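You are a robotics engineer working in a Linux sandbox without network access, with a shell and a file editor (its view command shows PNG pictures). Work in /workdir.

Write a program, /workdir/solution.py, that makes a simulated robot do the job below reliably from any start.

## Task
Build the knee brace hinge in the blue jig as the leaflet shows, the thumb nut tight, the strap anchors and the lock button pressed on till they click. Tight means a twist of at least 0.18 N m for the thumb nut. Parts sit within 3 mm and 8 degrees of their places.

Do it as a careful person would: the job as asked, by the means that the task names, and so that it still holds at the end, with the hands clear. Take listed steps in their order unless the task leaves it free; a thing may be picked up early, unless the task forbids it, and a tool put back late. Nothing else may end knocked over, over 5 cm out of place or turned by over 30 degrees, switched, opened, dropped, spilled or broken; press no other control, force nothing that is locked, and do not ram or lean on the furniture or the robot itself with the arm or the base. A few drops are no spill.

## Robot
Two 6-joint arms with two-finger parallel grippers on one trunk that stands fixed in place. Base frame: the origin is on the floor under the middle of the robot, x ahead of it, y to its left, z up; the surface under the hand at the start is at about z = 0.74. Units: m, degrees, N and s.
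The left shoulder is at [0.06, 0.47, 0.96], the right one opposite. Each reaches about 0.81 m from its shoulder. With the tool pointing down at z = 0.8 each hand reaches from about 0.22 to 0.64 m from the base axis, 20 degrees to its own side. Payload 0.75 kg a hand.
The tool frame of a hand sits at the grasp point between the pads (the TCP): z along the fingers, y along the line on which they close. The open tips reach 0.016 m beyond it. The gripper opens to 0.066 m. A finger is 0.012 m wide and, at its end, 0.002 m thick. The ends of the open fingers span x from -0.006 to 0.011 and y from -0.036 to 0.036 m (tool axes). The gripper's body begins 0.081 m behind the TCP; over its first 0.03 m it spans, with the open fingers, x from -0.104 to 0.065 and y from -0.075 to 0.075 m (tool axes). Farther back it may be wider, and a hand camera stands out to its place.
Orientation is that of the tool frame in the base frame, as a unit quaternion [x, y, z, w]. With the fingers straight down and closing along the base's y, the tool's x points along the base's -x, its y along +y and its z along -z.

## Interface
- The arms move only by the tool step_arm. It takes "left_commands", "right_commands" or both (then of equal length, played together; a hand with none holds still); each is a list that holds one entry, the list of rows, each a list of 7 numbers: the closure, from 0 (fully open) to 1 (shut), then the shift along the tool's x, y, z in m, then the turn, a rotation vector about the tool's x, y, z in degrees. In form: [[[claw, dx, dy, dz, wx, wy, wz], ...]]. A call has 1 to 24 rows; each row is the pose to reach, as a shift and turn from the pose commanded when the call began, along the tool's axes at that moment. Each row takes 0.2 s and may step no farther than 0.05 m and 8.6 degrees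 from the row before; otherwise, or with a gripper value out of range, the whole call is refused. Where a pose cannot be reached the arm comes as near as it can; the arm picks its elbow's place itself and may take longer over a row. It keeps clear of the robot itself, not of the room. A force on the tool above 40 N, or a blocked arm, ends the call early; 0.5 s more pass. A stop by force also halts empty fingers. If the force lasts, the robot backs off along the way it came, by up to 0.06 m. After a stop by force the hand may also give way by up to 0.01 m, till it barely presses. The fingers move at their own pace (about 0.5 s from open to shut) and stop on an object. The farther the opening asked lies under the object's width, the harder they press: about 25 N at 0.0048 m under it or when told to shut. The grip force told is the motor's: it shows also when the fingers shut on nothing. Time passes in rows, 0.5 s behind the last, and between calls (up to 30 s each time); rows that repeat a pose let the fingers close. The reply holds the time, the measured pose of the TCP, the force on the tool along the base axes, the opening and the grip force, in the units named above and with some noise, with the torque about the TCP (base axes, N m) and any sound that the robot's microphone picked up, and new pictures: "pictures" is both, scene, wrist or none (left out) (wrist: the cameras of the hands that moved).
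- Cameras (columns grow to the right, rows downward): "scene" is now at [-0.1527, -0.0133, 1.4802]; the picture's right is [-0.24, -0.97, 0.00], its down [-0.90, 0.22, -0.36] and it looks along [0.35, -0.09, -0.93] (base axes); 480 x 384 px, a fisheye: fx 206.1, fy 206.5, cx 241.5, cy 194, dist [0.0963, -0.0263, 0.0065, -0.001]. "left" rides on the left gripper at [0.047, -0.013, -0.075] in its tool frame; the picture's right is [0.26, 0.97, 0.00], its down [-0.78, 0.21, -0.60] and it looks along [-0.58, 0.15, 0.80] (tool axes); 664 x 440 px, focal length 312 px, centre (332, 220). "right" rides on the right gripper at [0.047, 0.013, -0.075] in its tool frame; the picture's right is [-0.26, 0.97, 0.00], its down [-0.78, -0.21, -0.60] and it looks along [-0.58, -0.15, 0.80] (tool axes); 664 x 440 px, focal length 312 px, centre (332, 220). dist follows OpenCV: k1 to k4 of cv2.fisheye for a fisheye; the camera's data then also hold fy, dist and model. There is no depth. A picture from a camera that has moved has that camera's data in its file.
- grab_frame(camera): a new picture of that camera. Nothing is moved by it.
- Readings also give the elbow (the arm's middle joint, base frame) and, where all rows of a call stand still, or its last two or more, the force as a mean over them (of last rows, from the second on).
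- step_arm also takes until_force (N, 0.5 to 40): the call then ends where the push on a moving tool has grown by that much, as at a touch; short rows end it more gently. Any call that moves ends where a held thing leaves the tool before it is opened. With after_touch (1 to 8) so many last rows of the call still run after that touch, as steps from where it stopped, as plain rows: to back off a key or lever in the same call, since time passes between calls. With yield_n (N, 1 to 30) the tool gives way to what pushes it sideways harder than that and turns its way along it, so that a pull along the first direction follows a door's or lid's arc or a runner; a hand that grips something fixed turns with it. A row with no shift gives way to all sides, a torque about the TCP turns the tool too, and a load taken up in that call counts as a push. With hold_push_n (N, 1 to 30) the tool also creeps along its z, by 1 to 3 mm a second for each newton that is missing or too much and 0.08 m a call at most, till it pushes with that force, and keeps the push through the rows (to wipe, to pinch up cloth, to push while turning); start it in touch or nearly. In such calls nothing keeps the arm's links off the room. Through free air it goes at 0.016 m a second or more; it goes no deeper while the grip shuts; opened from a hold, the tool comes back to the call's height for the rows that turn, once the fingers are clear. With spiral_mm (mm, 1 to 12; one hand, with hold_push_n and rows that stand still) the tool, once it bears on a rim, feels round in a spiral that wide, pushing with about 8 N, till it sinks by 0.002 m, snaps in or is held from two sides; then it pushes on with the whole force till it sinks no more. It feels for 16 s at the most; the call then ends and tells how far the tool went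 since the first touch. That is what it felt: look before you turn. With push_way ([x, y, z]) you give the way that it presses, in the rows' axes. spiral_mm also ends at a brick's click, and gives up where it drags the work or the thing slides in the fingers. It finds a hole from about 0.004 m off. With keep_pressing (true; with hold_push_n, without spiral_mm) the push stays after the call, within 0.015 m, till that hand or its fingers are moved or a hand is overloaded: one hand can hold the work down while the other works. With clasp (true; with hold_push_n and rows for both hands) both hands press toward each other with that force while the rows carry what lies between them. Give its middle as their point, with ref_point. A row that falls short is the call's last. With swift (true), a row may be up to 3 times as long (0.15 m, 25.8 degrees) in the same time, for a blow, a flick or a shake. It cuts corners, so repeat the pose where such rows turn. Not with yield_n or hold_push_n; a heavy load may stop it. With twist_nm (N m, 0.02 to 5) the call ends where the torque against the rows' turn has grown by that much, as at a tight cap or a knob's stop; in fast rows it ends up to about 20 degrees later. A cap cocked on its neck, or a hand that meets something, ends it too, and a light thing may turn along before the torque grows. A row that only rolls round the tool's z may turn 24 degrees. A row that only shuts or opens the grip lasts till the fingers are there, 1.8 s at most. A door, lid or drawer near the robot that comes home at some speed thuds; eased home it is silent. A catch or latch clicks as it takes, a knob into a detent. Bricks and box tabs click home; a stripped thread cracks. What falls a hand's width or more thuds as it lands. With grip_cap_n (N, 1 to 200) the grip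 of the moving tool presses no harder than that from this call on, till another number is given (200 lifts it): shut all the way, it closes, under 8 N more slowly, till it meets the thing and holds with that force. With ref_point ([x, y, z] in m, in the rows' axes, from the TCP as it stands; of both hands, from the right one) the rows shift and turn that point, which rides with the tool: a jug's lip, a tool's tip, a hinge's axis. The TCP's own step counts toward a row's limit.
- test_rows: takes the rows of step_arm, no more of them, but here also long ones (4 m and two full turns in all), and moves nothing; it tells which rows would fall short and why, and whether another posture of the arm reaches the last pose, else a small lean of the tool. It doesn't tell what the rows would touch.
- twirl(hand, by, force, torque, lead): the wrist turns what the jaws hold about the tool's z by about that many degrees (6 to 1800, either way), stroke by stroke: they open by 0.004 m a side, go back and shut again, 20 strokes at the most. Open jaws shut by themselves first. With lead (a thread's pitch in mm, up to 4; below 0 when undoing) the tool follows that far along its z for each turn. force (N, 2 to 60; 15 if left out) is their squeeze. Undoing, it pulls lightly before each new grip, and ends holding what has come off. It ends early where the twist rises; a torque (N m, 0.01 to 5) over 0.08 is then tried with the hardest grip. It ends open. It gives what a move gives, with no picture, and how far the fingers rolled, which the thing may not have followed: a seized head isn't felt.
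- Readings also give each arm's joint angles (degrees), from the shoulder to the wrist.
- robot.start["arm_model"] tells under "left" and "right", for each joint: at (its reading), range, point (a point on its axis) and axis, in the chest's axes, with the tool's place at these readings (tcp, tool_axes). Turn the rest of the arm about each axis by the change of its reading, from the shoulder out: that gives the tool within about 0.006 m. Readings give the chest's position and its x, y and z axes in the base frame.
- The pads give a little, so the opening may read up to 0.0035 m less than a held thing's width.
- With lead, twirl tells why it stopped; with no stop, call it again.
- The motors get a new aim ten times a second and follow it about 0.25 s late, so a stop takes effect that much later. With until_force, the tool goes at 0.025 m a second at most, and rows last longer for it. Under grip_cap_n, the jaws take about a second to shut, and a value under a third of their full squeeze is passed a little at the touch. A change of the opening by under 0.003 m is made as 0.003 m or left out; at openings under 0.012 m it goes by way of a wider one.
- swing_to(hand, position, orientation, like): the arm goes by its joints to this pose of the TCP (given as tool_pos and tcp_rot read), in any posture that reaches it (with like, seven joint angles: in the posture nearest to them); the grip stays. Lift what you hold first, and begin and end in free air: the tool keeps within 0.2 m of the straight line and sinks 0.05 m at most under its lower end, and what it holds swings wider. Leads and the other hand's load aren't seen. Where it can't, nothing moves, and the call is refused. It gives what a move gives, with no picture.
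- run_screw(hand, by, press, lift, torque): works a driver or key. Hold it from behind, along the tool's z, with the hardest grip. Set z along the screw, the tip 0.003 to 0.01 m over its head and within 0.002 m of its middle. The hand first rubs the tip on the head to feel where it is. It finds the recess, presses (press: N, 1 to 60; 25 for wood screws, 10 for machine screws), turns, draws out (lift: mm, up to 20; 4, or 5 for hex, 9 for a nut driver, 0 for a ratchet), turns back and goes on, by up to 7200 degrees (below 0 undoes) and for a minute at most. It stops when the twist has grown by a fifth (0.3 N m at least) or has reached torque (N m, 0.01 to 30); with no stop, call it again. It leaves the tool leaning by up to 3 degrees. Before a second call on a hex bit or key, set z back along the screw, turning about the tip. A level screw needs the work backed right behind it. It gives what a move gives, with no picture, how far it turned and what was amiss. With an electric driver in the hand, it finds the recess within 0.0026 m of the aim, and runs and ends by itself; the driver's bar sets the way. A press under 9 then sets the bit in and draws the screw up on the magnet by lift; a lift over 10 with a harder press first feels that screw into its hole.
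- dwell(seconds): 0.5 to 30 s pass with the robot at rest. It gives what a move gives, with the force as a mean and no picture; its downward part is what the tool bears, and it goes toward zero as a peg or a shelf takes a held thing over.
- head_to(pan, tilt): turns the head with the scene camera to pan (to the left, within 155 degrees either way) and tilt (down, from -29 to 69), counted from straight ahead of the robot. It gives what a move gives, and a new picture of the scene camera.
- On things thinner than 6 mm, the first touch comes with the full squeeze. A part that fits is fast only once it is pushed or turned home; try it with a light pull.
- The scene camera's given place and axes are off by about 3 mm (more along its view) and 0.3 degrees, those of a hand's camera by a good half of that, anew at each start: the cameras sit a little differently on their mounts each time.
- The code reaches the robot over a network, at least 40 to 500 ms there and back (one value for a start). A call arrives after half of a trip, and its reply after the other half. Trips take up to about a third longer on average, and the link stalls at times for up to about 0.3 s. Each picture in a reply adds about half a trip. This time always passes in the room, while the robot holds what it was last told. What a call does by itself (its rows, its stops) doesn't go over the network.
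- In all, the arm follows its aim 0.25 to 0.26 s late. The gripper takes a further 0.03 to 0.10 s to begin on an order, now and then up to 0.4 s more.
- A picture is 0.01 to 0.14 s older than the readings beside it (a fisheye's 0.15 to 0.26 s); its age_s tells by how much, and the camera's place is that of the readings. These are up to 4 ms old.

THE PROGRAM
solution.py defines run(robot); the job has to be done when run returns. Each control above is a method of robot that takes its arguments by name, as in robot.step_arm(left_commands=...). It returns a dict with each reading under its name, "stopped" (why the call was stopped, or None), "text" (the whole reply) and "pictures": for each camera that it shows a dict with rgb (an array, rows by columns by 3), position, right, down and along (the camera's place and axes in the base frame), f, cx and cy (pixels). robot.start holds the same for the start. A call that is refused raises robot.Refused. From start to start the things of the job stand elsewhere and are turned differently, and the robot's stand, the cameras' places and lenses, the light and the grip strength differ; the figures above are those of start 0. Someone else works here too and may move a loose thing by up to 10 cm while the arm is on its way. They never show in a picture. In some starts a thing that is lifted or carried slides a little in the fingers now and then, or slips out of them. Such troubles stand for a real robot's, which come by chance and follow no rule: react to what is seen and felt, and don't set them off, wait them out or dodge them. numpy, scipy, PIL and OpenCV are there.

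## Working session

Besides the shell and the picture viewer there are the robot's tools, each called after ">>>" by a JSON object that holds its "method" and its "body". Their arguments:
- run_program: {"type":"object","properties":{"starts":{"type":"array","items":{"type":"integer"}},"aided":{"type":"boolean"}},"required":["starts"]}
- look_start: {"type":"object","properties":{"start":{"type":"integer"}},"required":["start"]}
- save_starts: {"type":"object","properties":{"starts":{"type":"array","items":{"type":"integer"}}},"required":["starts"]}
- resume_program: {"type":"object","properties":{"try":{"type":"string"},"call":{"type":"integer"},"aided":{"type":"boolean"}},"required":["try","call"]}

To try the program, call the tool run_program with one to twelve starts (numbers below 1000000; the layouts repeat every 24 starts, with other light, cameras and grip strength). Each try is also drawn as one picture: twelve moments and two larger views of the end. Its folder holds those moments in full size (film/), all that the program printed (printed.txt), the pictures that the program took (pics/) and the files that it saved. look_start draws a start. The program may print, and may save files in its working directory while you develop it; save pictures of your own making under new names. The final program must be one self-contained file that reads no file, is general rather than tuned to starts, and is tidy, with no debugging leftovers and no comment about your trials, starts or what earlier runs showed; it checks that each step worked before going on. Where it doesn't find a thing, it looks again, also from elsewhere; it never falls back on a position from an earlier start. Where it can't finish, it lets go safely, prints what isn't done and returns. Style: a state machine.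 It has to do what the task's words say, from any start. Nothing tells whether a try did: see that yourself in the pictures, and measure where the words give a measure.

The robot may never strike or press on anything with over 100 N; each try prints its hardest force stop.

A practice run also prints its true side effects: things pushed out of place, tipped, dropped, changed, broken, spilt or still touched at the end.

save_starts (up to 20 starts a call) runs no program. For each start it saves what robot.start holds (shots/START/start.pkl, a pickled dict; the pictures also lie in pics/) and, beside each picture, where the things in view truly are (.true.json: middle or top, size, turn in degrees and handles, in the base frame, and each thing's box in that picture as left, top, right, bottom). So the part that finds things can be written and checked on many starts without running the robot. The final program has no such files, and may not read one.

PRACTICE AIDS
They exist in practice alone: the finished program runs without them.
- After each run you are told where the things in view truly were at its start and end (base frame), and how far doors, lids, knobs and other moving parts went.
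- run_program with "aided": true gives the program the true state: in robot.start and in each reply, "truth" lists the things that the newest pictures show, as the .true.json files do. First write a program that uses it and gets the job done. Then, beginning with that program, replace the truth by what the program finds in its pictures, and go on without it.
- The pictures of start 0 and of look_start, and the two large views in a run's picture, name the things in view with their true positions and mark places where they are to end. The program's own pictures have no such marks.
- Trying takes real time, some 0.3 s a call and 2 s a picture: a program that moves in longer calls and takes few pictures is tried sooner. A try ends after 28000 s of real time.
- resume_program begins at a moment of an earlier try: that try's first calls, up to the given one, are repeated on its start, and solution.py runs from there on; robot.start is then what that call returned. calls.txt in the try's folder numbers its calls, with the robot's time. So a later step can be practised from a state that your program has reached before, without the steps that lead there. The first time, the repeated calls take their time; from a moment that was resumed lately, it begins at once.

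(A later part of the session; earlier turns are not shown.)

```bash
cd /workdir; cat src/h_plan.py src/i_job.py
```

```text
# ---------------------------------------------------------------- choosing grips

GRIP_POINT = np.array([3.9, 0, 11]) * MM
FINGER_SKIN = {side: np.vstack([solid.skin(spacing * MM) for solid, spacing in zip(FINGERS[side], (2, 6, 10))]) for side in (1, -1)}
BODY_SKIN = np.vstack([solid.skin(15 * MM) for solid in PALM + LENS])
LET_GO = 3 * MM


def hand_skin(opening):
    return np.vstack([BODY_SKIN] + [FINGER_SKIN[side] + [0, side * opening / 2, 0] for side in (1, -1)])


class Relief:
    """The heights of all that stands on the table, a cell for each mm."""

    CORNER, SIZE, UNIT = np.array([0.2, -0.75]), np.array([800, 1500]), 0.5 * MM

    def __init__(self, things):
        self.maps = {0: np.zeros(self.SIZE[::-1], np.uint8)}
        pieces = [apply(thing.world(), solid.corners) for thing in things for solid in thing.kind.solids]
        for corners in sorted(pieces, key=lambda corners: corners[:, 2].max()):
            height = int(np.clip((corners[:, 2].max() - TABLE_Z) / self.UNIT + 0.5, 0, 255))
            fill_hull(self.maps[0], (corners[:, :2] - self.CORNER) / MM, height)

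    def heights(self, points, margin):
        """The top of all that is within margin mm of each point, seen from above."""
        if margin not in self.maps:
            self.maps[margin] = grown(self.maps[0], margin)
        x, y = np.clip(np.rint((points[:, :2] - self.CORNER) / MM), 0, self.SIZE - 1).astype(int).T
        return TABLE_Z + self.maps[margin][y, x] * self.UNIT

    def rise(self, points, margin):
        return (self.heights(points, margin) - points[:, 2]).max()


def posture_cost(arm, tool):
    """How awkward it is for an arm to come down to this pose; infinite if it can't."""
    cost = 0.0
    for height in (0, 0.04):
        q = (joints_for(arm.hand, raised(tool, height)) - arm.tool.errors[:6]) / DEG
        if (q < JOINT_LOW).any() or (q > JOINT_HIGH).any():
            return np.inf
        cost += max(0, q[1] - 77) / 3 + max(0, 36 - q[2]) / 12 + max(0, 20 - abs(q[4])) / 5 + (q[3] / 90) ** 2 / 2 + (q[5] / 90) ** 2 / 2
    return cost


def alike(place, kind):
    """The poses in which a thing of this kind looks as it does at place."""
    return [place @ pose(rotation=rot_z(angle * DEG)) for angle in range(0, 360, kind.period or 8)]


def best_pick(arm, relief, places, hold, width):
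    """Of the poses that stand for the part, the one to take it by: (cost, pose, opening)."""
    best = (np.inf, None, None)
    for place in places:
        cost = posture_cost(arm, place @ hold)
        for room in (6, 3.5) if cost < best[0] else ():
            opening = min(FULL_OPENING, width + 2 * room * MM)
            points = apply(place @ hold, hand_skin(opening))
            if relief.rise(points, 1) < 0:
                near = sum(np.clip(relief.rise(points, margin) / MM + 1, 0, 4) for margin in (3, 5)) / 2
                best = min(best, (cost + near + (6 - room) / 2, place, opening), key=lambda option: option[0])
    return best


def best_seat(arm, relief, seats, hold, width, fall):
    """Of the poses that stand for the seat, the one to set the part in: (cost, pose, height at which to let go)."""
    best = (np.inf, None, None)
    for seat in seats:
        cost = posture_cost(arm, seat @ hold)
        if cost < best[0]:
            points = apply(seat @ hold, np.vstack([hand_skin(width), hand_skin(min(FULL_OPENING, width + 2 * LET_GO))]))
            drop = max(0.0, relief.rise(points, 2) + 1 * MM)
            if drop <= fall:
                best = min(best, (cost + drop / 0.003 + (drop / 0.008) ** 2, seat, drop), key=lambda option: option[0])
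    return best


# hold: the tool's pose in the part's frame. start, seat: the part's pose at both ends.
Plan = namedtuple("Plan", "cost arm hold width start opening seat drop")


def plan_move(arms, relief, kind, start, seat, fall):
    """The best way for one of these arms to take a part from start to seat, where it may fall so far; or None."""
    best = None
    starts, seats = alike(start, kind), alike(seat, kind)
    for arm, (way, x, y, z, width), tilt in itertools.product(arms, kind.grips, range(15, 56, 4)):
        hold = pose(np.array([x, y, z]) * MM, leaning(way * DEG, tilt * DEG)) @ pose(-GRIP_POINT)
        cost = tilt / 12 + np.hypot(x - kind.grips[0][1], y - kind.grips[0][2]) / 20
        seat_cost, seat, drop = best_seat(arm, relief, seats, hold, width * MM, fall)
        if cost + seat_cost < (best.cost if best else np.inf):
            pick_cost, start, opening = best_pick(arm, relief, starts, hold, width * MM)
            if cost + seat_cost + pick_cost < (best.cost if best else np.inf):
                best = Plan(cost + seat_cost + pick_cost, arm, hold, width * MM, start, opening, seat, drop)
    return best


def plan_relay(arms, relief, kind, start, seat, fall, spots):
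    """The first half of the best way by one of these spots, where the part is set down and taken anew; or None."""
    best = (np.inf, None)
    outline = np.vstack([solid.skin(5 * MM) for solid in kind.solids])
    for spot, angle in itertools.product(spots, range(0, kind.period or 1, 15)):
        spot = spot @ pose(rotation=rot_z(angle * DEG))
        second = relief.rise(apply(spot, outline), 6) < 1 * MM and plan_move(arms, relief, kind, spot, seat, fall)
        first = second and second.cost < best[0] and plan_move(arms, relief, kind, start, spot, 3 * MM)
        if first and first.cost + second.cost < best[0]:
            best = (first.cost + second.cost, first)
    return best[1]


def sweep(arm, relief, tool, centre, sense, opening):
    """How far a hand can swivel about the upright through centre, to the left (sense 1) or to the right (-1)."""
    skin = hand_skin(opening)
    for steps in range(14):
        turned = swivelled(tool, centre, sense * steps * 4 * DEG)
        if posture_cost(arm, turned) > 3.5 or relief.rise(apply(turned, skin), 1) > 0:
            break
    return (steps - 1) * 4 * DEG


# hold: the tool's pose at the beginning of a stroke, from the nut's middle along the base's axes.
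Stroke = namedtuple("Stroke", "arm hold angle")


def plan_stroke(arms, relief, nut):
    """The longest stroke by which one of these arms can turn the nut at this pose."""
    strokes = []
    for arm, tilt in itertools.product(arms, range(30, 56, 5)):
        centre = nut[:3, 3]
        tool = pose(centre + [0, 0, 20 * MM], leaning(heading_to(arm.hand, centre), tilt * DEG)) @ pose(-GRIP_POINT)
        left, right = (sweep(arm, relief, tool, centre, sense, 0.048) for sense in (1, -1))
        strokes.append(Stroke(arm, shifted(swivelled(tool, centre, left), -centre), left + right))
    return max(strokes, key=lambda stroke: stroke.angle)


# ---------------------------------------------------------------- the leaflet

# A part's seat (mm): x and y in the frame of the part of step `on` (None: the jig), and z over the table.
# gate: how high above its seat it first meets a pin or a hole. within: how well it has to be in line there.
# fall: from how far above its seat it may be left to slide down.
Step = namedtuple("Step", "name on x y z gate within fall")
HUB, THIGH_BAR, PLATE = 5, 7, 11
STEPS = [Step("cuff", None, 0, y, top, 9, 0.9, 4) for y, top in NESTS] + [
    Step("pad", None, 0, 0, 12.2, 16.3, 0.9, 11),
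    Step("hub", None, 0, 0, 22.2, 33.4, 0.8, 3),
    Step("washer", HUB, 0, 0, 28, 40, 0.55, 16),
    Step("thigh bar", HUB, 0, 0, 31, 37, 0.55, 8),
    Step("washer", HUB, 0, 0, 35, 33, 0.55, 16),
    Step("calf bar", HUB, 0, 0, 38, 30, 0.55, 8),
    Step("washer", HUB, 0, 0, 42, 26, 0.55, 16),
    Step("plate", HUB, 0, 0, 45, 23, 0.55, 6),
    Step("green pin", PLATE, *PIN_HOLES["green pin"], 28.1, 25, 0.5, 12),
    Step("red pin", PLATE, *PIN_HOLES["red pin"], 28.1, 25, 0.5, 12),
    Step("nut", HUB, 0, 0, 60.3, 7.7, 0.5, 2),
    Step("button", THIGH_BAR, 0, 55, 35, 9, 0.7, 2),
] + [Step("anchor", k, 0, 0, top + 16, 10, 0.7, 2) for k, (_, top) in enumerate(NESTS)]
BAR_CUFFS = {"thigh bar": (0, 1), "calf bar": (2, 3)}


# ---------------------------------------------------------------- the job

HELD = spread(2.5 * MM, 6 * DEG)
SEATED = spread(0.8 * MM, 2 * DEG, 2 * DEG, 3 * MM)
ON_TRAY = level(1.5 * MM, 2 * DEG)
GRIP_FORCE = {"pad": 7}
RELAY_SPOTS = [pose([0, y * MM, 7.3 * MM]) for y in (20, 60)]
# Where to try a part that doesn't go in: mm along and across the hand's direction.
SEARCH = ((-0.6, 0), (-2.2, 0), (1.0, 0), (-0.6, 1.4), (-0.6, -1.4), (-3.6, 0), (2.5, 0), (-1.2, 0))
# Where the left hand looks for things (x, y, tilt of the hand, turn of the hand); the right one mirrors it.
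VIEWS = ((0.47, 0.39, 0, 0), (0.58, 0.40, 5, 25), (0.69, 0.36, 15, 0), (0.77, 0.34, 22, -15), (0.58, 0.29, 5, -20),
         (0.45, 0.50, 0, 0), (0.72, 0.48, 18, 10), (0.68, 0.22, 20, 15), (0.42, 0.28, 0, 20))


def viewpoint(hand, x, y, tilt, swivel=0, distance=0.3):
    """The pose from which the hand's camera sees a point of the table clear of the fingers."""
    rotation = leaning(heading_to(hand, (x, y)) + swivel * DEG, tilt * DEG)
    seen = camera_mount(hand)[:3, 3] + distance * np.array([-0.38, 0.08 * SIDE[hand], 0.92])
    return pose([x, y, TABLE_Z] - rotation @ seen, rotation)


def resting_pose(hand):
    return pose([0.34, 0.43 * SIDE[hand], 0.94], leaning(-0.15 * SIDE[hand], 0))


def heading_of(tool):
    return np.arctan2(-tool[1, 0], -tool[0, 0])


def backed(tool, up, back=0.0):
    return shifted(tool, rot_z(heading_of(tool)) @ [-back, 0, up])


class Job:
    """A state machine: each state is a method that returns the next one."""

    def __init__(self, robot):
        self.robot = robot
        self.scene = Scene(robot)
        self.arms = self.scene.arms
        self.placed = []
        self.part = self.plan = None
        self.relay = []
        self.aside = np.zeros(3)
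        self.tries = 0

    @property
    def step(self):
        return STEPS[len(self.placed)]

    def run(self, state):
        while state:
            LOG("state", job=self, state=state)
            state = state()

    # ------------------------------------------------------------ helpers

    def go(self, arm, goal):
        """Travel to goal over everything, with the other arm out of the way."""
        other = self.other(arm)
        way = np.linspace(arm.tool.world()[:2, 3], goal[:2, 3], 10)
        if np.linalg.norm(way - other.tool.world()[:2, 3], axis=1).min() < 0.38:
            self.rest(other)
        return self.cross(arm, goal)

    def other(self, arm):
        return self.arms[HANDS[1 - HANDS.index(arm.hand)]]

    def rest(self, arm):
        if norm(gap(arm.tool.world(), resting_pose(arm.hand))[:3]) > 0.05:
            self.cross(arm, resting_pose(arm.hand))

    def cross(self, arm, goal):
        relief = Relief(self.scene.standing())
        load = [hand_skin(arm.opening)[::3]]
        load += [apply(thing.local, solid.corners) for thing in self.scene.things if thing.parent is arm.tool for solid in thing.kind.solids]
        load = np.vstack(load)
        return arm.travel(goal, lambda tool: relief.rise(apply(tool, load), 15) + 0.014)

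    def scan(self, arm, x, y, tilt, swivel):
        side = SIDE[arm.hand]
        arm.open_on_the_way(FULL_OPENING)
        self.go(arm, viewpoint(arm.hand, x, y * side, tilt, swivel * side))
        self.scene.take_stock(arm, self.scene.photograph(arm), self.missing())

    def loose(self, name):
        return [thing for thing in self.scene.things if thing.name == name and not thing.lost and thing not in self.placed]

    def missing(self):
        names = [step.name for step in STEPS[len(self.placed):]]
        return [name for name in set(names) for _ in range(names.count(name) - len(self.loose(name)))]

    def seat(self):
        """Where the part of this step belongs, given how the parts under it lie."""
        step, jig = self.step, self.scene.jig
        base = np.eye(4) if step.on is None else self.placed[step.on].local
        x, y = base[:2, 3] + rot_z(yaw_of(base))[:2, :2] @ [step.x * MM, step.y * MM]
        studs = np.array([self.placed[k].local[:2, 3] - [x, y] for k in BAR_CUFFS.get(step.name, ())])
        yaw = -np.mean(studs[:, 0] / studs[:, 1]) if len(studs) else -y / 0.038 if step.name == "plate" else 0.0
        return jig.world() @ pose([x, y, step.z * MM], rot_z(yaw))

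    def guides(self):
        """The placed parts whose pins or holes the part of this step has to meet."""
        steps = [] if self.step.on is None else [self.step.on, *BAR_CUFFS.get(self.step.name, ())]
        return [self.placed[k] for k in steps] + self.on_post()[-1:] * (self.step.on == HUB)

    def on_post(self):
        return [part for part, step in zip(self.placed, STEPS) if step.on == HUB]

    def tie(self, part, base, step):
        """A part on a pin is in line with it, so either tells where the other is."""
        place = inverse(base.world()) @ part.world()
        place[:2, 3] = step.x * MM, step.y * MM
        self.scene.belief.absorb(base, part, Fit(place, np.diag([1, 1, 0, 0, 0, 0]) / (0.35 * MM) ** 2, np.zeros(6), 1, 1))

    def target(self):
        """Where the held part is going, turned the way in which it is to go in."""
        if self.relay:
            return self.scene.tray.world() @ self.relay[0]
        seat, period = self.seat(), self.part.kind.period * DEG
        turned = yaw_of(self.plan.seat) - yaw_of(seat)
        return seat @ pose(rotation=rot_z(round(turned / period) * period if period > 90 * DEG else turned))

    def over(self, height, back=0.0):
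        """The hand's pose that holds the part so high over its seat."""
        return backed(shifted(self.target(), self.aside) @ inverse(self.part.local), height, back)

    def miss(self, point=(0, 0, 0)):
        return apply(self.part.world(), point) - apply(self.target(), point) - self.aside

    def come_down(self, arm, goal, point, tolerance, *things):
        """Bring a point of the hand down to its place at the pose goal(), with a last look at these things on the way."""
        for attempt in range(5):
            ways = arm.hover(goal())
            LOG("hover", arm=arm, goal=goal(), point=point())
            if things and attempt in (0, 2):
                self.scene.look(arm, *things)
                LOG("hover", arm=arm, goal=goal(), point=point())
            lack, within = ways @ arm.lacking(goal(), point()), tolerance * (1 + 0.2 * attempt)
            if -within < lack.min() and lack.max() < 2.3 * SLANT * GLIDE + within and arm.glide(goal(), point(), ways) < within:
                return True
        return False

    def held_point(self):
        return self.part.local[:3, 3]

    # ------------------------------------------------------------ states

    def start(self):
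        for hand, arm in self.arms.items():
            self.scene.calibrate(arm, arm.shot(self.robot.start["pictures"][hand]))
            arm.swing(resting_pose(hand))
        for pan, tilt in ((0, 50), (10, 40), (-10, 60)):
            picture = self.robot.head_to(pan=pan, tilt=tilt)["pictures"]["scene"]
            jig, tray = (find_board(picture, KINDS[name].solids[0], tint) for name, tint in (("jig", 1), ("tray", -1)))
            if jig is not None and tray is not None:
                break
        else:
            return self.give_up
        rough = spread(6 * MM, 0.01 * DEG, 1.2 * DEG, 0.05 * MM)
        self.scene.jig, self.scene.tray = self.scene.add("jig", None, jig, rough, None), self.scene.add("tray", None, tray, rough, None)
        for name, *at in TRAY_PLACES:
            self.scene.add(name, self.scene.tray, pose(np.array(at) * MM), level(0.7 * MM, 0.3 * DEG), ON_TRAY)
        return self.survey

    def survey(self):
        """Each hand first finds its own errors by the jig and the tray, and then the loose parts on its side."""
        for hand in HANDS[::-1]:
            arm, side = self.arms[hand], SIDE[hand]
            for x, y, tilt, swivel in ((0.5, 0.14, 0, 0), (0.52, 0.18, 10, -20), (0.5, 0.1, 0, 20)):
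                self.go(arm, viewpoint(hand, x, y * side, tilt, swivel * side))
                if self.scene.photograph(arm).anchored:
                    break
            else:
                return self.give_up
            self.scan(arm, *VIEWS[0])
        for view, hand in itertools.product(VIEWS[1:5], HANDS[::-1]):
            if self.missing():
                self.scan(self.arms[hand], *view)
        LOG(f"missing {self.missing()}")
        return self.choose

    def search(self):
        before = len(self.loose(self.step.name))
        for view, hand in itertools.product(VIEWS, HANDS):
            self.scan(self.arms[hand], *view)
            if len(self.loose(self.step.name)) > before:
                return self.choose
        return self.give_up

    def choose(self):
        if len(self.placed) == len(STEPS):
            return self.finish
        self.tries += 1
        if self.tries > 6:
            return self.give_up
        options = []
        for relay, part in itertools.product((False, True), self.loose(self.step.name)):
            if not (relay and options):
                task = (self.arms.values(), Relief(self.scene.standing(part)), part.kind, part.world(), self.seat(), self.step.fall * MM)
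                plan = plan_relay(*task, [self.scene.tray.world() @ spot for spot in RELAY_SPOTS]) if relay else plan_move(*task)
                options += [(plan, part, relay)] if plan else []
        if not options:
            return self.search
        self.plan, self.part, relay = min(options, key=lambda option: option[0].cost)
        self.relay = [inverse(self.scene.tray.world()) @ self.plan.seat] if relay else []
        self.aside = np.zeros(3)
        self.part.local = inverse(self.part.outer()) @ self.plan.start
        LOG(f"plan {self.step.name} {self.plan.arm.hand} cost {self.plan.cost:.1f} tilt {180 - tilt_of(self.plan.hold) / DEG:.0f} drop {self.plan.drop / MM:.1f} relay {relay}")
        return self.pick

    def pick(self):
        part, plan, arm = self.part, self.plan, self.plan.arm

        def grasp(up=0.0, back=0.0):
            return backed(part.world() @ plan.hold, up, back)

        arm.open_on_the_way(plan.opening)
        self.go(arm, grasp(0.055, 0.035))
        if not self.scene.look(arm, part)[0]:
            part.lost = True
            return self.search
        moved = gap(part.world(), plan.start)
        if norm(moved[:3]) > 0.01 or norm(moved[3:]) > 10 * DEG:
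            return self.choose
        self.come_down(arm, grasp, lambda: GRIP_POINT, 1.2 * MM, part)
        LOG("grasp", arm=arm, goal=grasp())
        arm.grip(0, grip_cap_n=GRIP_FORCE.get(part.name, 200))
        LOG(f"  opening {arm.opening / MM:.1f} of {plan.width / MM:.0f}")
        if not plan.width - 7 * MM < arm.opening < plan.width + 2 * MM:
            arm.grip(plan.opening)
            arm.rise(0.04)
            part.loosen(part.play)
            return self.choose
        part.hand_over(arm.tool, HELD)
        part.loosen(np.diag(np.square([0.4 * MM, 1.5 * MM, 0.4 * MM, 0.7 * DEG, 0.7 * DEG, 0.7 * DEG])))
        across = lever(GRIP_POINT - inverse(plan.hold)[:3, 3])[1] / (0.3 * MM)
        self.scene.belief.absorb(arm.tool, part, Fit(inverse(plan.hold), np.outer(across, across), np.zeros(6), 1, 1))
        arm.rise(0.03, free=False)
        return self.set_down if self.relay else self.place

    def set_down(self):
        """Leave the part on the tray, to be taken by another grip."""
        part, plan, arm = self.part, self.plan, self.plan.arm
        self.go(arm, self.over(0.025))
        self.scene.look(arm, part)
        self.come_down(arm, lambda: self.over(plan.drop), self.held_point, 3 * MM)
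        arm.grip(plan.width + 2 * LET_GO)
        part.put(self.scene.tray, self.relay[0], level(2 * MM, 3 * DEG), LOOSE)
        arm.rise(0.04, free=False)
        return self.choose

    def place(self):
        part, plan, arm, step = self.part, self.plan, self.plan.arm, self.step
        gate = step.gate * MM
        self.go(arm, self.over(gate + 0.025, 0.03))
        self.scene.look(arm, *self.guides(), part)
        for aside in SEARCH:
            self.aside = rot_z(heading_of(arm.tool.world())) @ [*aside, 0] * MM
            self.come_down(arm, lambda: self.over(gate + 1.5 * MM), self.held_point, step.within * MM, *self.guides(), part)
            for _ in range(3):
                arm.sink(self.over(plan.drop), self.held_point())
                part.loosen(0.1 * HELD)
                self.scene.look(arm, part)
                LOG(f"entered {aside}", arm=arm, goal=self.over(plan.drop), point=self.held_point())
                height = self.miss()[2]
                if height < plan.drop + 2.5 * MM:
                    return self.release
                if height > gate - 5 * MM:
                    break
                self.scene.look(arm, *self.guides())
                arm.slide(self.over(min(height + 6 * MM, gate - 3 * MM)), 0.004, free=False)
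            arm.rise(gate + 8 * MM - height, 0.006, free=False)
            part.loosen(0.1 * HELD)
        return self.give_up

    def release(self):
        part, plan, arm = self.part, self.plan, self.plan.arm
        arm.grip(plan.width + 2 * LET_GO)
        part.put(self.scene.jig, inverse(self.scene.jig.world()) @ self.target(), spread(0.6 * MM, 0.3 * DEG, 1 * DEG, 0.3 * MM), SEATED)
        arm.rise(max(0.02, self.step.gate * MM - plan.drop + 0.01), free=False)
        arm.open_on_the_way(FULL_OPENING)
        self.go(arm, backed(arm.tool.world(), 0.015, 0.04))
        seen = self.scene.look(arm, part)
        LOG(f"placed {part.name} {seen} {(gap(part.world(), self.target()) / ([MM] * 3 + [DEG] * 3)).round(1)}")
        self.placed.append(part)
        self.tries = 0
        return self.choose

    def finish(self):
        for arm in self.arms.values():
            self.rest(arm)

    def give_up(self):
        print("Not done:", ", ".join(step.name for step in STEPS[len(self.placed):]))
        return None


def run(robot):
    job = Job(robot)
    job.run(job.start)
```

```bash
cd /workdir; cat src/b_models.py src/e_belief.py src/g_scene.py
```

```text
# ---------------------------------------------------------------- what the things look like (mm)

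# Colour of each surface as a share of the table's (red, green, blue), and how much its brightness varies.
COLOURS = {
    "unknown": (0.6, 0.6, 0.6, 3.0), "table": (0.95, 0.95, 0.95, 0.12), "finger": (0.17, 0.17, 0.16, 0.5),
    "blue": (0.48, 0.67, 0.87, 0.18), "block": (1.08, 1.06, 0.98, 0.1), "block side": (0.5, 0.52, 0.52, 0.35),
    "steel": (0.5, 0.52, 0.55, 0.38), "wood": (0.73, 0.56, 0.36, 0.25), "navy": (0.19, 0.34, 0.66, 0.25),
    "black": (0.27, 0.27, 0.27, 0.27), "nylon": (1.0, 1.0, 0.91, 0.17), "bore": (0.55, 0.55, 0.5, 0.35),
    "alu": (0.95, 0.97, 0.95, 0.15), "hole": (0.35, 0.3, 0.25, 0.5), "teal": (0.35, 0.8, 0.8, 0.2),
    "orange": (1.1, 0.65, 0.35, 0.2), "grey": (0.75, 0.77, 0.77, 0.12), "grey side": (0.5, 0.5, 0.5, 0.25),
    "red": (0.86, 0.27, 0.24, 0.25), "green": (0.25, 0.65, 0.3, 0.25), "foam": (0.13, 0.17, 0.3, 0.3),
    "shell": (0.55, 0.56, 0.58, 0.18), "slot": (0.25, 0.25, 0.25, 0.3), "brass": (0.55, 0.38, 0.1, 0.35),
    "dark": (0.08, 0.07, 0.07, 0.5), "strip": (0.65, 0.65, 0.62, 0.4), "dark red": (0.35, 0.08, 0.07, 0.4),
}
SIGNS = list(itertools.product((1, -1), repeat=2))
NESTS = ((195, 19), (105, 19), (-95, 26), (-175, 26))
WASHER_PEGS = ((28.5, -80), (28.5, -20), (-28.5, -20))
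PIN_HOLES = {"green pin": (-18.6, 10.75), "red pin": (-18.6, -10.75)}


def jig_solids():
    solids = [prism("blue", oblong(121.6, 458, 0, 10), 0, 12.2)]
    for y, top in NESTS:
        outline = oblong(80, 37.8, 0, y)
        solids += [prism("block side", outline, 12.2, top), mark("block", outline, top)]
        pins = [(51.2, 0), (-51.2, 0)] + [(28 * s, 28.5 * t) for s, t in SIGNS]
        solids += [peg(a, y + b, 2.8, 12.2, top + 9, 2, 1.9) for a, b in pins]
    solids += [peg(38.1, 10.6 * s, 2.8, 12.2, 55.6, 2, 1.9) for s in (1, -1)]
    solids += [peg(23.15 * s, 23.15 * t, 2.8, 12.2, 28.5, 2, 1.9) for s, t in SIGNS]
    return solids + [prism("steel", ring(3.9, 51.8 * s, 10 + 221 * t), 12.2, 16.7) for s, t in SIGNS]


def tray_solids():
    solids = [prism("wood", oblong(110, 519.4, 1.5, 9.8), 0, 7.3), prism("wood", oblong(20, 62, -28.5, -102, 3), 7.3, 22)]
    solids += [prism("wood", oblong(94.5, 7, 0, y), 7.3, 18) for y in (110, 235)]
    for x, y in WASHER_PEGS + ((-4.8, -200),):
        solids += [prism("wood", ring(6, x, y), 7.3, 18), prism("steel", ring(3, x, y), 18, 23.3, seen=False)]
    return solids


def tabbed(colour, radius, width, low, high):
    return [prism(colour, ring(radius), low, high), prism(colour, oblong(24, width, 32), low, high)]


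def bar_solids(end, holes, label):
    outline = np.vstack([ring(10.85, 0, end - 10.85 * np.sign(end)), oblong(21.7, abs(end) - 10.85, 0, (end - 10.85 * np.sign(end)) / 2)])
    return [prism("alu", outline, 0, 4), prism("alu", ring(13.7), 0, 4.01), mark("hole", ring(4.5), 4),
            *[mark("hole", ring(4.75, 0, y), 4) for y in holes], mark(label, oblong(15.7, 39.7, 0, sum(holes) / 2), 4)]


def plate_solids():
    holes = [ring(3.45, *hole) for hole in (*PIN_HOLES.values(), (-21.5, 0))] + [ring(4.45)]
    return tabbed("grey side", 29, 14.1, 0, 8) + tabbed("grey", 29, 14.1, 8, 8.03) + [mark("hole", hole, 8, 2) for hole in holes]


def pin_solids(colour):
    head = stack(colour, (ring(5.1), 24.9), (ring(5.85), 25.7), (ring(5.85), 34.2), (ring(5.1), 35))
    return [head, prism("steel", ring(3.1), 0, 24.9)]


def cuff_solids():
    outline = oblong(94.7, 49.5, round_=12)
    return [prism("foam", outline, 0, 5.6), prism("shell", outline, 5.6, 11.5), peg(0, 0, 4.05, 11.5, 26, 2.9, 1.6),
            *[mark("slot", oblong(4, 34, x), 11.5) for x in (38, -38)]]


def nut_solids():
    return [prism("black", ring(17.8, sides=12), 12, 24), prism("brass", ring(8.6, sides=24), 0, 12), mark("dark", ring(4.1), 24)]


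def button_solids():
    return [prism("red", oblong(33.2, 21.3, round_=4), 4, 15), prism("red", oblong(29, 15.7), 0, 4), mark("dark red", ring(4.5), 15)]


def anchor_solids():
    return [prism("black", oblong(51.2, 27.4, round_=3.3), 3.5, 15), prism("black", oblong(49.8, 21.6), 0, 3.5),
            mark("dark", ring(4.5), 15), *[mark("strip", oblong(5.4, 22.2, x), 15) for x in (18.6, -18.6)]]


def finger_solids(side):
    """One finger of the shut gripper, in the tool's frame."""
    tip = [[x, y, 16] for x in (8.8, -1.07) for y in (-0.24, 1.27)]
    middle = [[-18, 4.28, -33], [-18, 17.87, -33], [18.89, 4.79, -33], [18.89, 21.77, -33]]
    back = list(itertools.product((-27, 21), (6, 27), (-57,)))
    knuckle = [[x, y, z] for x, z in ring(9, 19, -49) for y in (5, 28)]
    root = list(itertools.product((-27, 21), (6, 30), (-81,)))
    pieces = (tip + middle, middle + back, back + knuckle + root)
    return [Solid(np.multiply(piece, [1, side, 1]), "finger", seen=piece is pieces[0]) for piece in pieces]


FINGERS = {side: finger_solids(side) for side in (1, -1)}
PALM = [prism("finger", oblong(50, 150, -2), -111, -81, seen=False), prism("finger", oblong(64, 64), -200, -111, seen=False),
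        prism("finger", oblong(80, 50, -64), -150, -95, seen=False)]
LENS = [prism("finger", oblong(40, 60, 45), -105, -75, seen=False)]
TABLE = [prism("table", oblong(700, 1300), -20, 0, seen=False)]

# period: the turn in degrees after which a thing looks the same (0: round). grips: where the fingertips may take it,
# each as (direction of the hand in degrees, x, y, z, width between the fingers), the best ones first.
Kind = namedtuple("Kind", "solids period grips")
KINDS = {
    "jig": Kind(jig_solids(), 360, []),
    "tray": Kind(tray_solids(), 360, []),
    "cuff": Kind(cuff_solids(), 180, [(0, x, 0, 9, 50) for x in (0, -12, 12)]),
    "pad": Kind([prism("navy", ring(28.5), 0, 10)], 0, [(0, 0, 0, 8.5, 58)]),
    "hub": Kind(tabbed("black", 28.7, 13.4, 0, 5.6) + [peg(0, 0, 3.9, 5.6, 46, 2, 3.1)], 360,
                [(way, 0, 0, 36, 8) for way in range(-84, 85, 6)]),
    "washer": Kind([prism("nylon", ring(13), 0, 3), mark("bore", ring(4.5), 3)], 0, [(0, 0, 0, 2, 26)]),
    "thigh bar": Kind(bar_solids(221.3, (105, 195), "teal") + [peg(0, 55, 4, 4, 13, 2.4, 2.1)], 360,
                      [(-90, 0, y, 2.5, 22) for y in (135, 125, 145, 155)]),
    "calf bar": Kind(bar_solids(-198.7, (-95, -175), "orange"), 360, [(90, 0, -y, 2.5, 22) for y in (135, 125, 115, 145, 160)]),
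    "plate": Kind(plate_solids(), 360, [(way, 0, 0, 4.5, 58) for way in range(-66, 67, 6)]),
    "green pin": Kind(pin_solids("green"), 0, [(0, 0, 0, 31.5, 12)]),
    "red pin": Kind(pin_solids("red"), 0, [(0, 0, 0, 31.5, 12)]),
    "nut": Kind(nut_solids(), 30, [(15, 0, 0, 19, 35)]),
    "button": Kind(button_solids(), 180, [(0, 0, 0, 10, 22), (90, 0, 0, 10, 34)]),
    "anchor": Kind(anchor_solids(), 180, [(0, 0, 0, 10, 28), (90, 0, 0, 10, 52)]),
}
TRAY_PLACES = [("washer", *at, 18) for at in WASHER_PEGS] + [
    ("plate", -4.8, -200, 18), ("green pin", -28.5, -80.8, 8), ("red pin", -28.5, -122.8, 8),
    ("thigh bar", 28.8, 45, 18), ("calf bar", -26.2, 250, 18)]


# ---------------------------------------------------------------- where everything is believed to be

class Belief:
    """One Kalman filter over the arms' reading errors, the cameras' mounts and the poses of all things."""

    def __init__(self):
        self.cov = np.zeros((0, 0))
        self.members = []

    def enrol(self, member, cov):
        first = len(self.cov)
        self.cov = np.pad(self.cov, (0, len(cov)))
        self.cov[first:, first:] = cov
        self.members.append(member)
        return slice(first, len(self.cov))

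    def restart(self, rows, cov):
        self.cov[rows] = 0
        self.cov[:, rows] = 0
        self.cov[rows, rows] = cov

    def relation(self, frame, thing):
        """The thing's pose in a frame, and how a step of that follows from the unknowns."""
        outer, inner = frame.world(), thing.world()
        slopes = thing.slopes(inner[:3, 3]) - frame.slopes(inner[:3, 3])
        return inverse(outer) @ inner, both_halves(outer[:3, :3].T) @ slopes

    def expect(self, frame, thing):
        place, slopes = self.relation(frame, thing)
        return place, slopes @ self.cov @ slopes.T

    def surprise(self, camera, thing, fit):
        """Squared distance, in standard deviations, of a fit from what was expected."""
        place, cov = self.expect(camera, thing)
        pull = fit.pull + fit.weight @ gap(fit.place, place)
        step = cov @ np.linalg.solve(np.eye(6) + fit.weight @ cov, pull)
        return step @ np.linalg.solve(cov, step)

    def absorb(self, camera, thing, fit):
        total = np.zeros(len(self.cov))
        for _ in range(2):
            place, slopes = self.relation(camera, thing)
            gain = self.cov @ slopes.T @ np.linalg.inv(np.eye(6) + fit.weight @ slopes @ self.cov @ slopes.T)
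            step = gain @ (fit.pull + fit.weight @ (gap(fit.place, place) + slopes @ total)) - total
            for member in self.members:
                member.correct(step[member.rows])
            total += step
        self.cov = self.cov - gain @ fit.weight @ slopes @ self.cov
        self.cov = (self.cov + self.cov.T) / 2


class Frame:
    """A pose that rides with a parent, or stands in the base frame."""

    def __init__(self, belief, parent, local, cov):
        self.belief, self.parent, self.local = belief, parent, local
        self.rows = belief.enrol(self, cov)

    def outer(self):
        return self.parent.world() if self.parent else np.eye(4)

    def world(self):
        return self.outer() @ self.local

    def slopes(self, point):
        result = self.parent.slopes(point) if self.parent else np.zeros((6, len(self.belief.cov)))
        result[:, self.rows] = lever(point - self.world()[:3, 3]) @ both_halves(self.outer()[:3, :3])
        return result

    def correct(self, step):
        self.local = nudge(self.local, step)

    def loosen(self, cov):
        self.belief.cov[self.rows, self.rows] += cov


class Thing(Frame):
    """play is the covariance of how it may have moved unseen."""

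    def __init__(self, belief, name, parent, local, cov, play):
        super().__init__(belief, parent, local, cov)
        self.name, self.kind, self.play = name, KINDS[name], play
        self.lost = False

    def put(self, parent, local, cov, play):
        self.parent, self.local, self.play, self.lost = parent, local, play, False
        self.belief.restart(self.rows, cov)

    def hand_over(self, parent, play):
        """From now on it rides with another parent."""
        self.local, slopes = self.belief.relation(parent, self)
        self.parent, self.play = parent, play
        self.belief.cov[self.rows] = slopes @ self.belief.cov
        self.belief.cov[:, self.rows] = self.belief.cov @ slopes.T


class Tool:
    """The true pose of a hand, from the joint angles that go with its reading.

    The errors are: each joint's zero, the give of four joints under the arm's weight, the place of the arm's base,
    that of the hand on the wrist, and a rest that is forgotten as the hand moves on.
    """

    REST = spread(0.5 * MM, 0.14 * DEG)

    def __init__(self, belief, hand, q):
        self.belief, self.hand, self.q = belief, hand, q
        sizes = np.r_[np.array([0.7, 1.0, 1.5, 2.5, 2.0, 2.0]) * DEG, np.array([0.05, 0.1, 0.5, 0.5]) * DEG,
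                      [1 * MM] * 3, [0.15 * DEG] * 3, [1 * MM] * 3, [0.4 * DEG] * 3, np.sqrt(np.diag(self.REST))]
        self.errors = np.zeros(len(sizes))
        self.rows = belief.enrol(self, np.diag(sizes ** 2))
        self.cached = None

    def model(self, q):
        """The true pose at these joint angles, and how a step of it follows from the errors."""
        tool, joints = forward(self.hand, q + self.errors[:6])
        load = (weight_torques(self.hand, q) - [0, 8.5, 3.8, 0, 0, 0])[1:5]
        slopes = np.c_[joints, joints[:, 1:5] * load, lever(tool[:3, 3] - shoulder(self.hand)), both_halves(tool[:3, :3]), np.eye(6)]
        return nudge(tool, slopes[:, 6:] @ self.errors[6:]), slopes

    def joints(self, tool, near=None):
        """The joint angles that would be read with the hand truly at this pose."""
        aim = tool
        for _ in range(3):
            q = joints_for(self.hand, aim, None if near is None else near + self.errors[:6]) - self.errors[:6]
            aim = nudge(tool, -self.model(q)[1][:, 6:] @ self.errors[6:])
        return q

    def world(self):
        self.cached = self.cached or self.model(self.q)
        return self.cached[0]

    def slopes(self, point):
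        result = np.zeros((6, len(self.belief.cov)))
        result[:, self.rows] = lever(point - self.world()[:3, 3]) @ self.cached[1]
        return result

    def correct(self, step):
        self.errors = self.errors + step
        self.cached = None

    def follow(self, q):
        moved = gap(forward(self.hand, q)[0], forward(self.hand, self.q)[0])
        self.q, self.cached = q, None
        self.forget(np.exp(-norm(moved[:3]) / 0.06 - norm(moved[3:]) / 0.5 - 0.01))

    def forget(self, keep):
        rest = slice(self.rows.stop - 6, self.rows.stop)
        self.errors[-6:] *= keep
        self.belief.cov[rest] *= keep
        self.belief.cov[:, rest] *= keep
        self.belief.cov[rest, rest] += (1 - keep ** 2) * self.REST
        self.cached = None


# ---------------------------------------------------------------- keeping track of the table by sight

def level(shift, yaw):
    """Covariance for a thing that lies flat."""
    return spread(shift, 0.05 * DEG, yaw, 0.15 * MM)


LOOSE = level(4 * MM, 8 * DEG)
PATTERNS = {name: Pattern(kind.solids) for name, kind in KINDS.items() if kind.grips}


class Scene:
    def __init__(self, robot):
        self.belief = Belief()
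        self.arms = {hand: Arm(robot, self.belief, hand) for hand in HANDS}
        self.things = []
        self.jig = self.tray = None

    def add(self, name, parent, local, cov, play):
        self.things.append(Thing(self.belief, name, parent, local, cov, play))
        return self.things[-1]

    def calibrate(self, arm, shot):
        """Find how the camera sits on its mount from the outline of the fingers."""
        solids = [Solid(apply(place, solid.corners) / MM, solid.colour, solid.seen) for finger, place in arm.fingers() for solid in finger]
        wall = [([prism("table", oblong(3000, 3000), 500, 510, seen=False)], np.eye(4))]
        place, cov = self.belief.expect(arm.camera, arm.tool)
        fit = fit_thing(shot, solids, place, 2 * cov, wall)
        if fit.support > 0.35:
            self.belief.absorb(arm.camera, arm.tool, fit)
        return fit.support > 0.35

    def fit(self, arm, shot, solids, start, prior, thing=None, steady=False):
        """Fit solids in a shot amid all else. With steady, what stands on the table moves along with them."""
        view = inverse(arm.camera.world())
        hands = [(solids, view @ other.tool.world() @ place) for other in self.arms.values()
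                 for solids, place in other.fingers() + [(PALM, np.eye(4))] * (other is not arm)]
        rest = [other for other in self.things if other is not thing and not other.lost]
        hands += [(other.kind.solids, view @ other.world()) for other in rest if isinstance(other.parent, Tool)]
        standing = [(other.kind.solids, view @ other.world()) for other in rest if not isinstance(other.parent, Tool)]
        standing.append((TABLE, view @ pose([0.69, 0, TABLE_Z])))
        if not steady:
            return fit_thing(shot, solids, start, prior, hands + standing)
        back = inverse(view @ thing.world())
        return fit_thing(shot, solids, start, prior, hands, [(other, back @ place) for other, place in standing])

    def see_fixture(self, arm, shot, fixture):
        """Take the camera's pose from the jig or the tray."""
        place, cov = self.belief.expect(arm.camera, fixture)
        corners = apply(place, fixture.kind.solids[0].corners)
        if (shot.inside(shot.project(corners)) & (corners[:, 2] > 0.02)).sum() < 4:
            return False
        turning = both_halves(np.eye(3)) @ lever(place[:3, 3])
        prior = 2 * cov + turning @ spread(0.7 * MM, 0.3 * DEG) @ turning.T
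        fits = [self.fit(arm, shot, fixture.kind.solids, place, prior, fixture, True)]
        draws = np.random.default_rng(0).multivariate_normal(np.zeros(6), cov + turning @ spread(1 * MM, 0.5 * DEG) @ turning.T, 6)
        for draw in draws:
            if fits[-1].support > 0.6 or not fits[0].count or fits[0].support > 0.45 and np.trace(cov[3:, 3:]) < DEG ** 2:
                break
            fits.append(self.fit(arm, shot, fixture.kind.solids, nudge(place, draw), prior + cov, fixture, True))
        fit = max(fits, key=lambda f: f.support)
        LOG(f"  {arm.hand} {fixture.name} {fit.support:.2f} n{fit.count:.0f} tries {len(fits)}", shot, arm, fixture, fit)
        if fit.support < 0.42 or fit.count < 25:
            return False
        if self.belief.surprise(arm.camera, fixture, fit) > 25:
            arm.tool.forget(0.0)
        self.belief.absorb(arm.camera, fixture, fit)
        return True

    def see(self, arm, shot, thing, least=0.5):
        """Update a part's pose. Tells whether it is about where it was believed to be."""
        place, cov = self.belief.expect(arm.camera, thing)
        axes = both_halves(arm.camera.world()[:3, :3].T @ thing.outer()[:3, :3])
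        play = axes @ thing.play @ axes.T
        fit = self.fit(arm, shot, thing.kind.solids, place, 2 * cov + 0.02 * play, thing)
        if fit.support < 0.75:
            wide = self.fit(arm, shot, thing.kind.solids, place, 2 * cov + play, thing)
            fit = wide if wide.count > 1.1 * fit.count and wide.support > fit.support else fit
        if thing.name == "hub" and thing.parent is None:
            fit = self.best_turn(arm, shot, thing.kind, fit, 2 * cov + play, thing)
        LOG(f"  {arm.hand} {thing.name} {fit.support:.2f} n{fit.count:.0f}", shot, arm, thing, fit)
        if fit.support < least or fit.count < 8:
            return False
        if self.belief.surprise(arm.camera, thing, fit) > 20:
            thing.loosen(thing.play + np.diag([0, 0, 0, 0, 0, yaw_of(inverse(place) @ fit.place) ** 2]))
        self.belief.absorb(arm.camera, thing, fit)
        return True

    def best_turn(self, arm, shot, kind, fit, prior, thing=None):
        """A thing that is nearly round may fit better when turned."""
        turned = [self.fit(arm, shot, kind.solids, fit.place @ pose(rotation=rot_z(angle * DEG)), prior, thing) for angle in range(18, 360, 18)]
        best = max(turned, key=lambda other: other.support)
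        return best if best.support > fit.support + 0.02 else fit

    def photograph(self, arm):
        shot = arm.shot()
        shot.anchored = any([self.see_fixture(arm, shot, fixture) for fixture in (self.jig, self.tray)])
        return shot

    def look(self, arm, *things):
        shot = self.photograph(arm)
        return [self.see(arm, shot, thing) for thing in things]

    def hidden(self, arm, shot):
        """For every second pixel, whether the camera's own fingers are in the way."""
        mask = np.zeros(shot.image[::2, ::2].shape[:2], np.uint8)
        fingers = [(solids, inverse(arm.camera.local) @ place) for solids, place in arm.fingers()]
        for piece in Sketch(shot, fingers).pieces:
            fill_hull(mask, piece[3] / 2, 1)
        return grown(mask, 3) > 0

    def discover(self, arm, shot, names):
        """Parts of these names that stand in plain view where nothing is known to be, as (name, fit), best first."""
        camera, hidden = arm.camera.world(), self.hidden(arm, shot)
        view = inverse(camera)
        places = grid((0.3, 0.9), (-0.64, 0.64), 0.004, TABLE_Z)
        seen = apply(view, places)
        places = places[shot.inside(shot.project(seen)) & (seen[:, 2] > 0.03) & (np.linalg.norm(seen, axis=1) < 0.5)]
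        relief = Relief(self.standing())
        places = places[relief.heights(places, 5) < TABLE_Z + MM]
        prior = both_halves(view[:3, :3]) @ spread(5 * MM, 0.7 * DEG, 8 * DEG, 1.5 * MM) @ both_halves(camera[:3, :3])
        found = []
        for name in names:
            kind = KINDS[name]
            for score, place in spot(shot, camera, hidden, PATTERNS[name], places, np.arange(0, kind.period or 1, 12) * DEG):
                fit = self.fit(arm, shot, kind.solids, view @ place, prior)
                if name == "hub" and fit.support > 0.5:
                    fit = self.best_turn(arm, shot, kind, fit, prior)
                outline = shot.project(apply(fit.place, np.vstack([solid.corners for solid in kind.solids])))
                cells = np.clip(outline / 2, 0, np.array(hidden.shape[::-1]) - 1).astype(int)
                plain = np.mean(shot.inside(outline) & ~hidden[cells[:, 1], cells[:, 0]])
                LOG(f"  ? {name} {place[:2, 3].round(3)} score {score:.2f} support {fit.support:.2f} n{fit.count:.0f} plain {plain:.2f}")
                if fit.support > 0.6 and plain > 0.8:
                    found.append((fit.support + 0.3 * score, name, fit))
        return [(name, fit) for _, name, fit in sorted(found, key=lambda entry: -entry[0])]

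    def take_stock(self, arm, shot, wanted):
        """Add to the known things those of the wanted names (a list, with repeats) that this shot shows."""
        wanted = list(wanted)
        for name, fit in self.discover(arm, shot, set(wanted)):
            place = arm.camera.world() @ fit.place
            if name in wanted and Relief(self.standing()).heights(place[None, :3, 3], 8)[0] < TABLE_Z + MM:
                wanted.remove(name)
                thing = self.add(name, None, pose([*place[:2, 3], TABLE_Z], rot_z(yaw_of(place))), level(0.02, 10 * DEG), LOOSE)
                self.belief.absorb(arm.camera, thing, fit)
                LOG(f"  + {name} {thing.world()[:2, 3].round(3)} {yaw_of(thing.world()) / DEG:.0f}", shot, arm, thing, fit)

    def standing(self, *but):
        return [thing for thing in self.things if not (thing.lost or thing in but or isinstance(thing.parent, Tool))]


def grid(xs, ys, step, z):
    return np.array([(x, y, z) for x in np.arange(*xs, step) for y in np.arange(*ys, step)])
```

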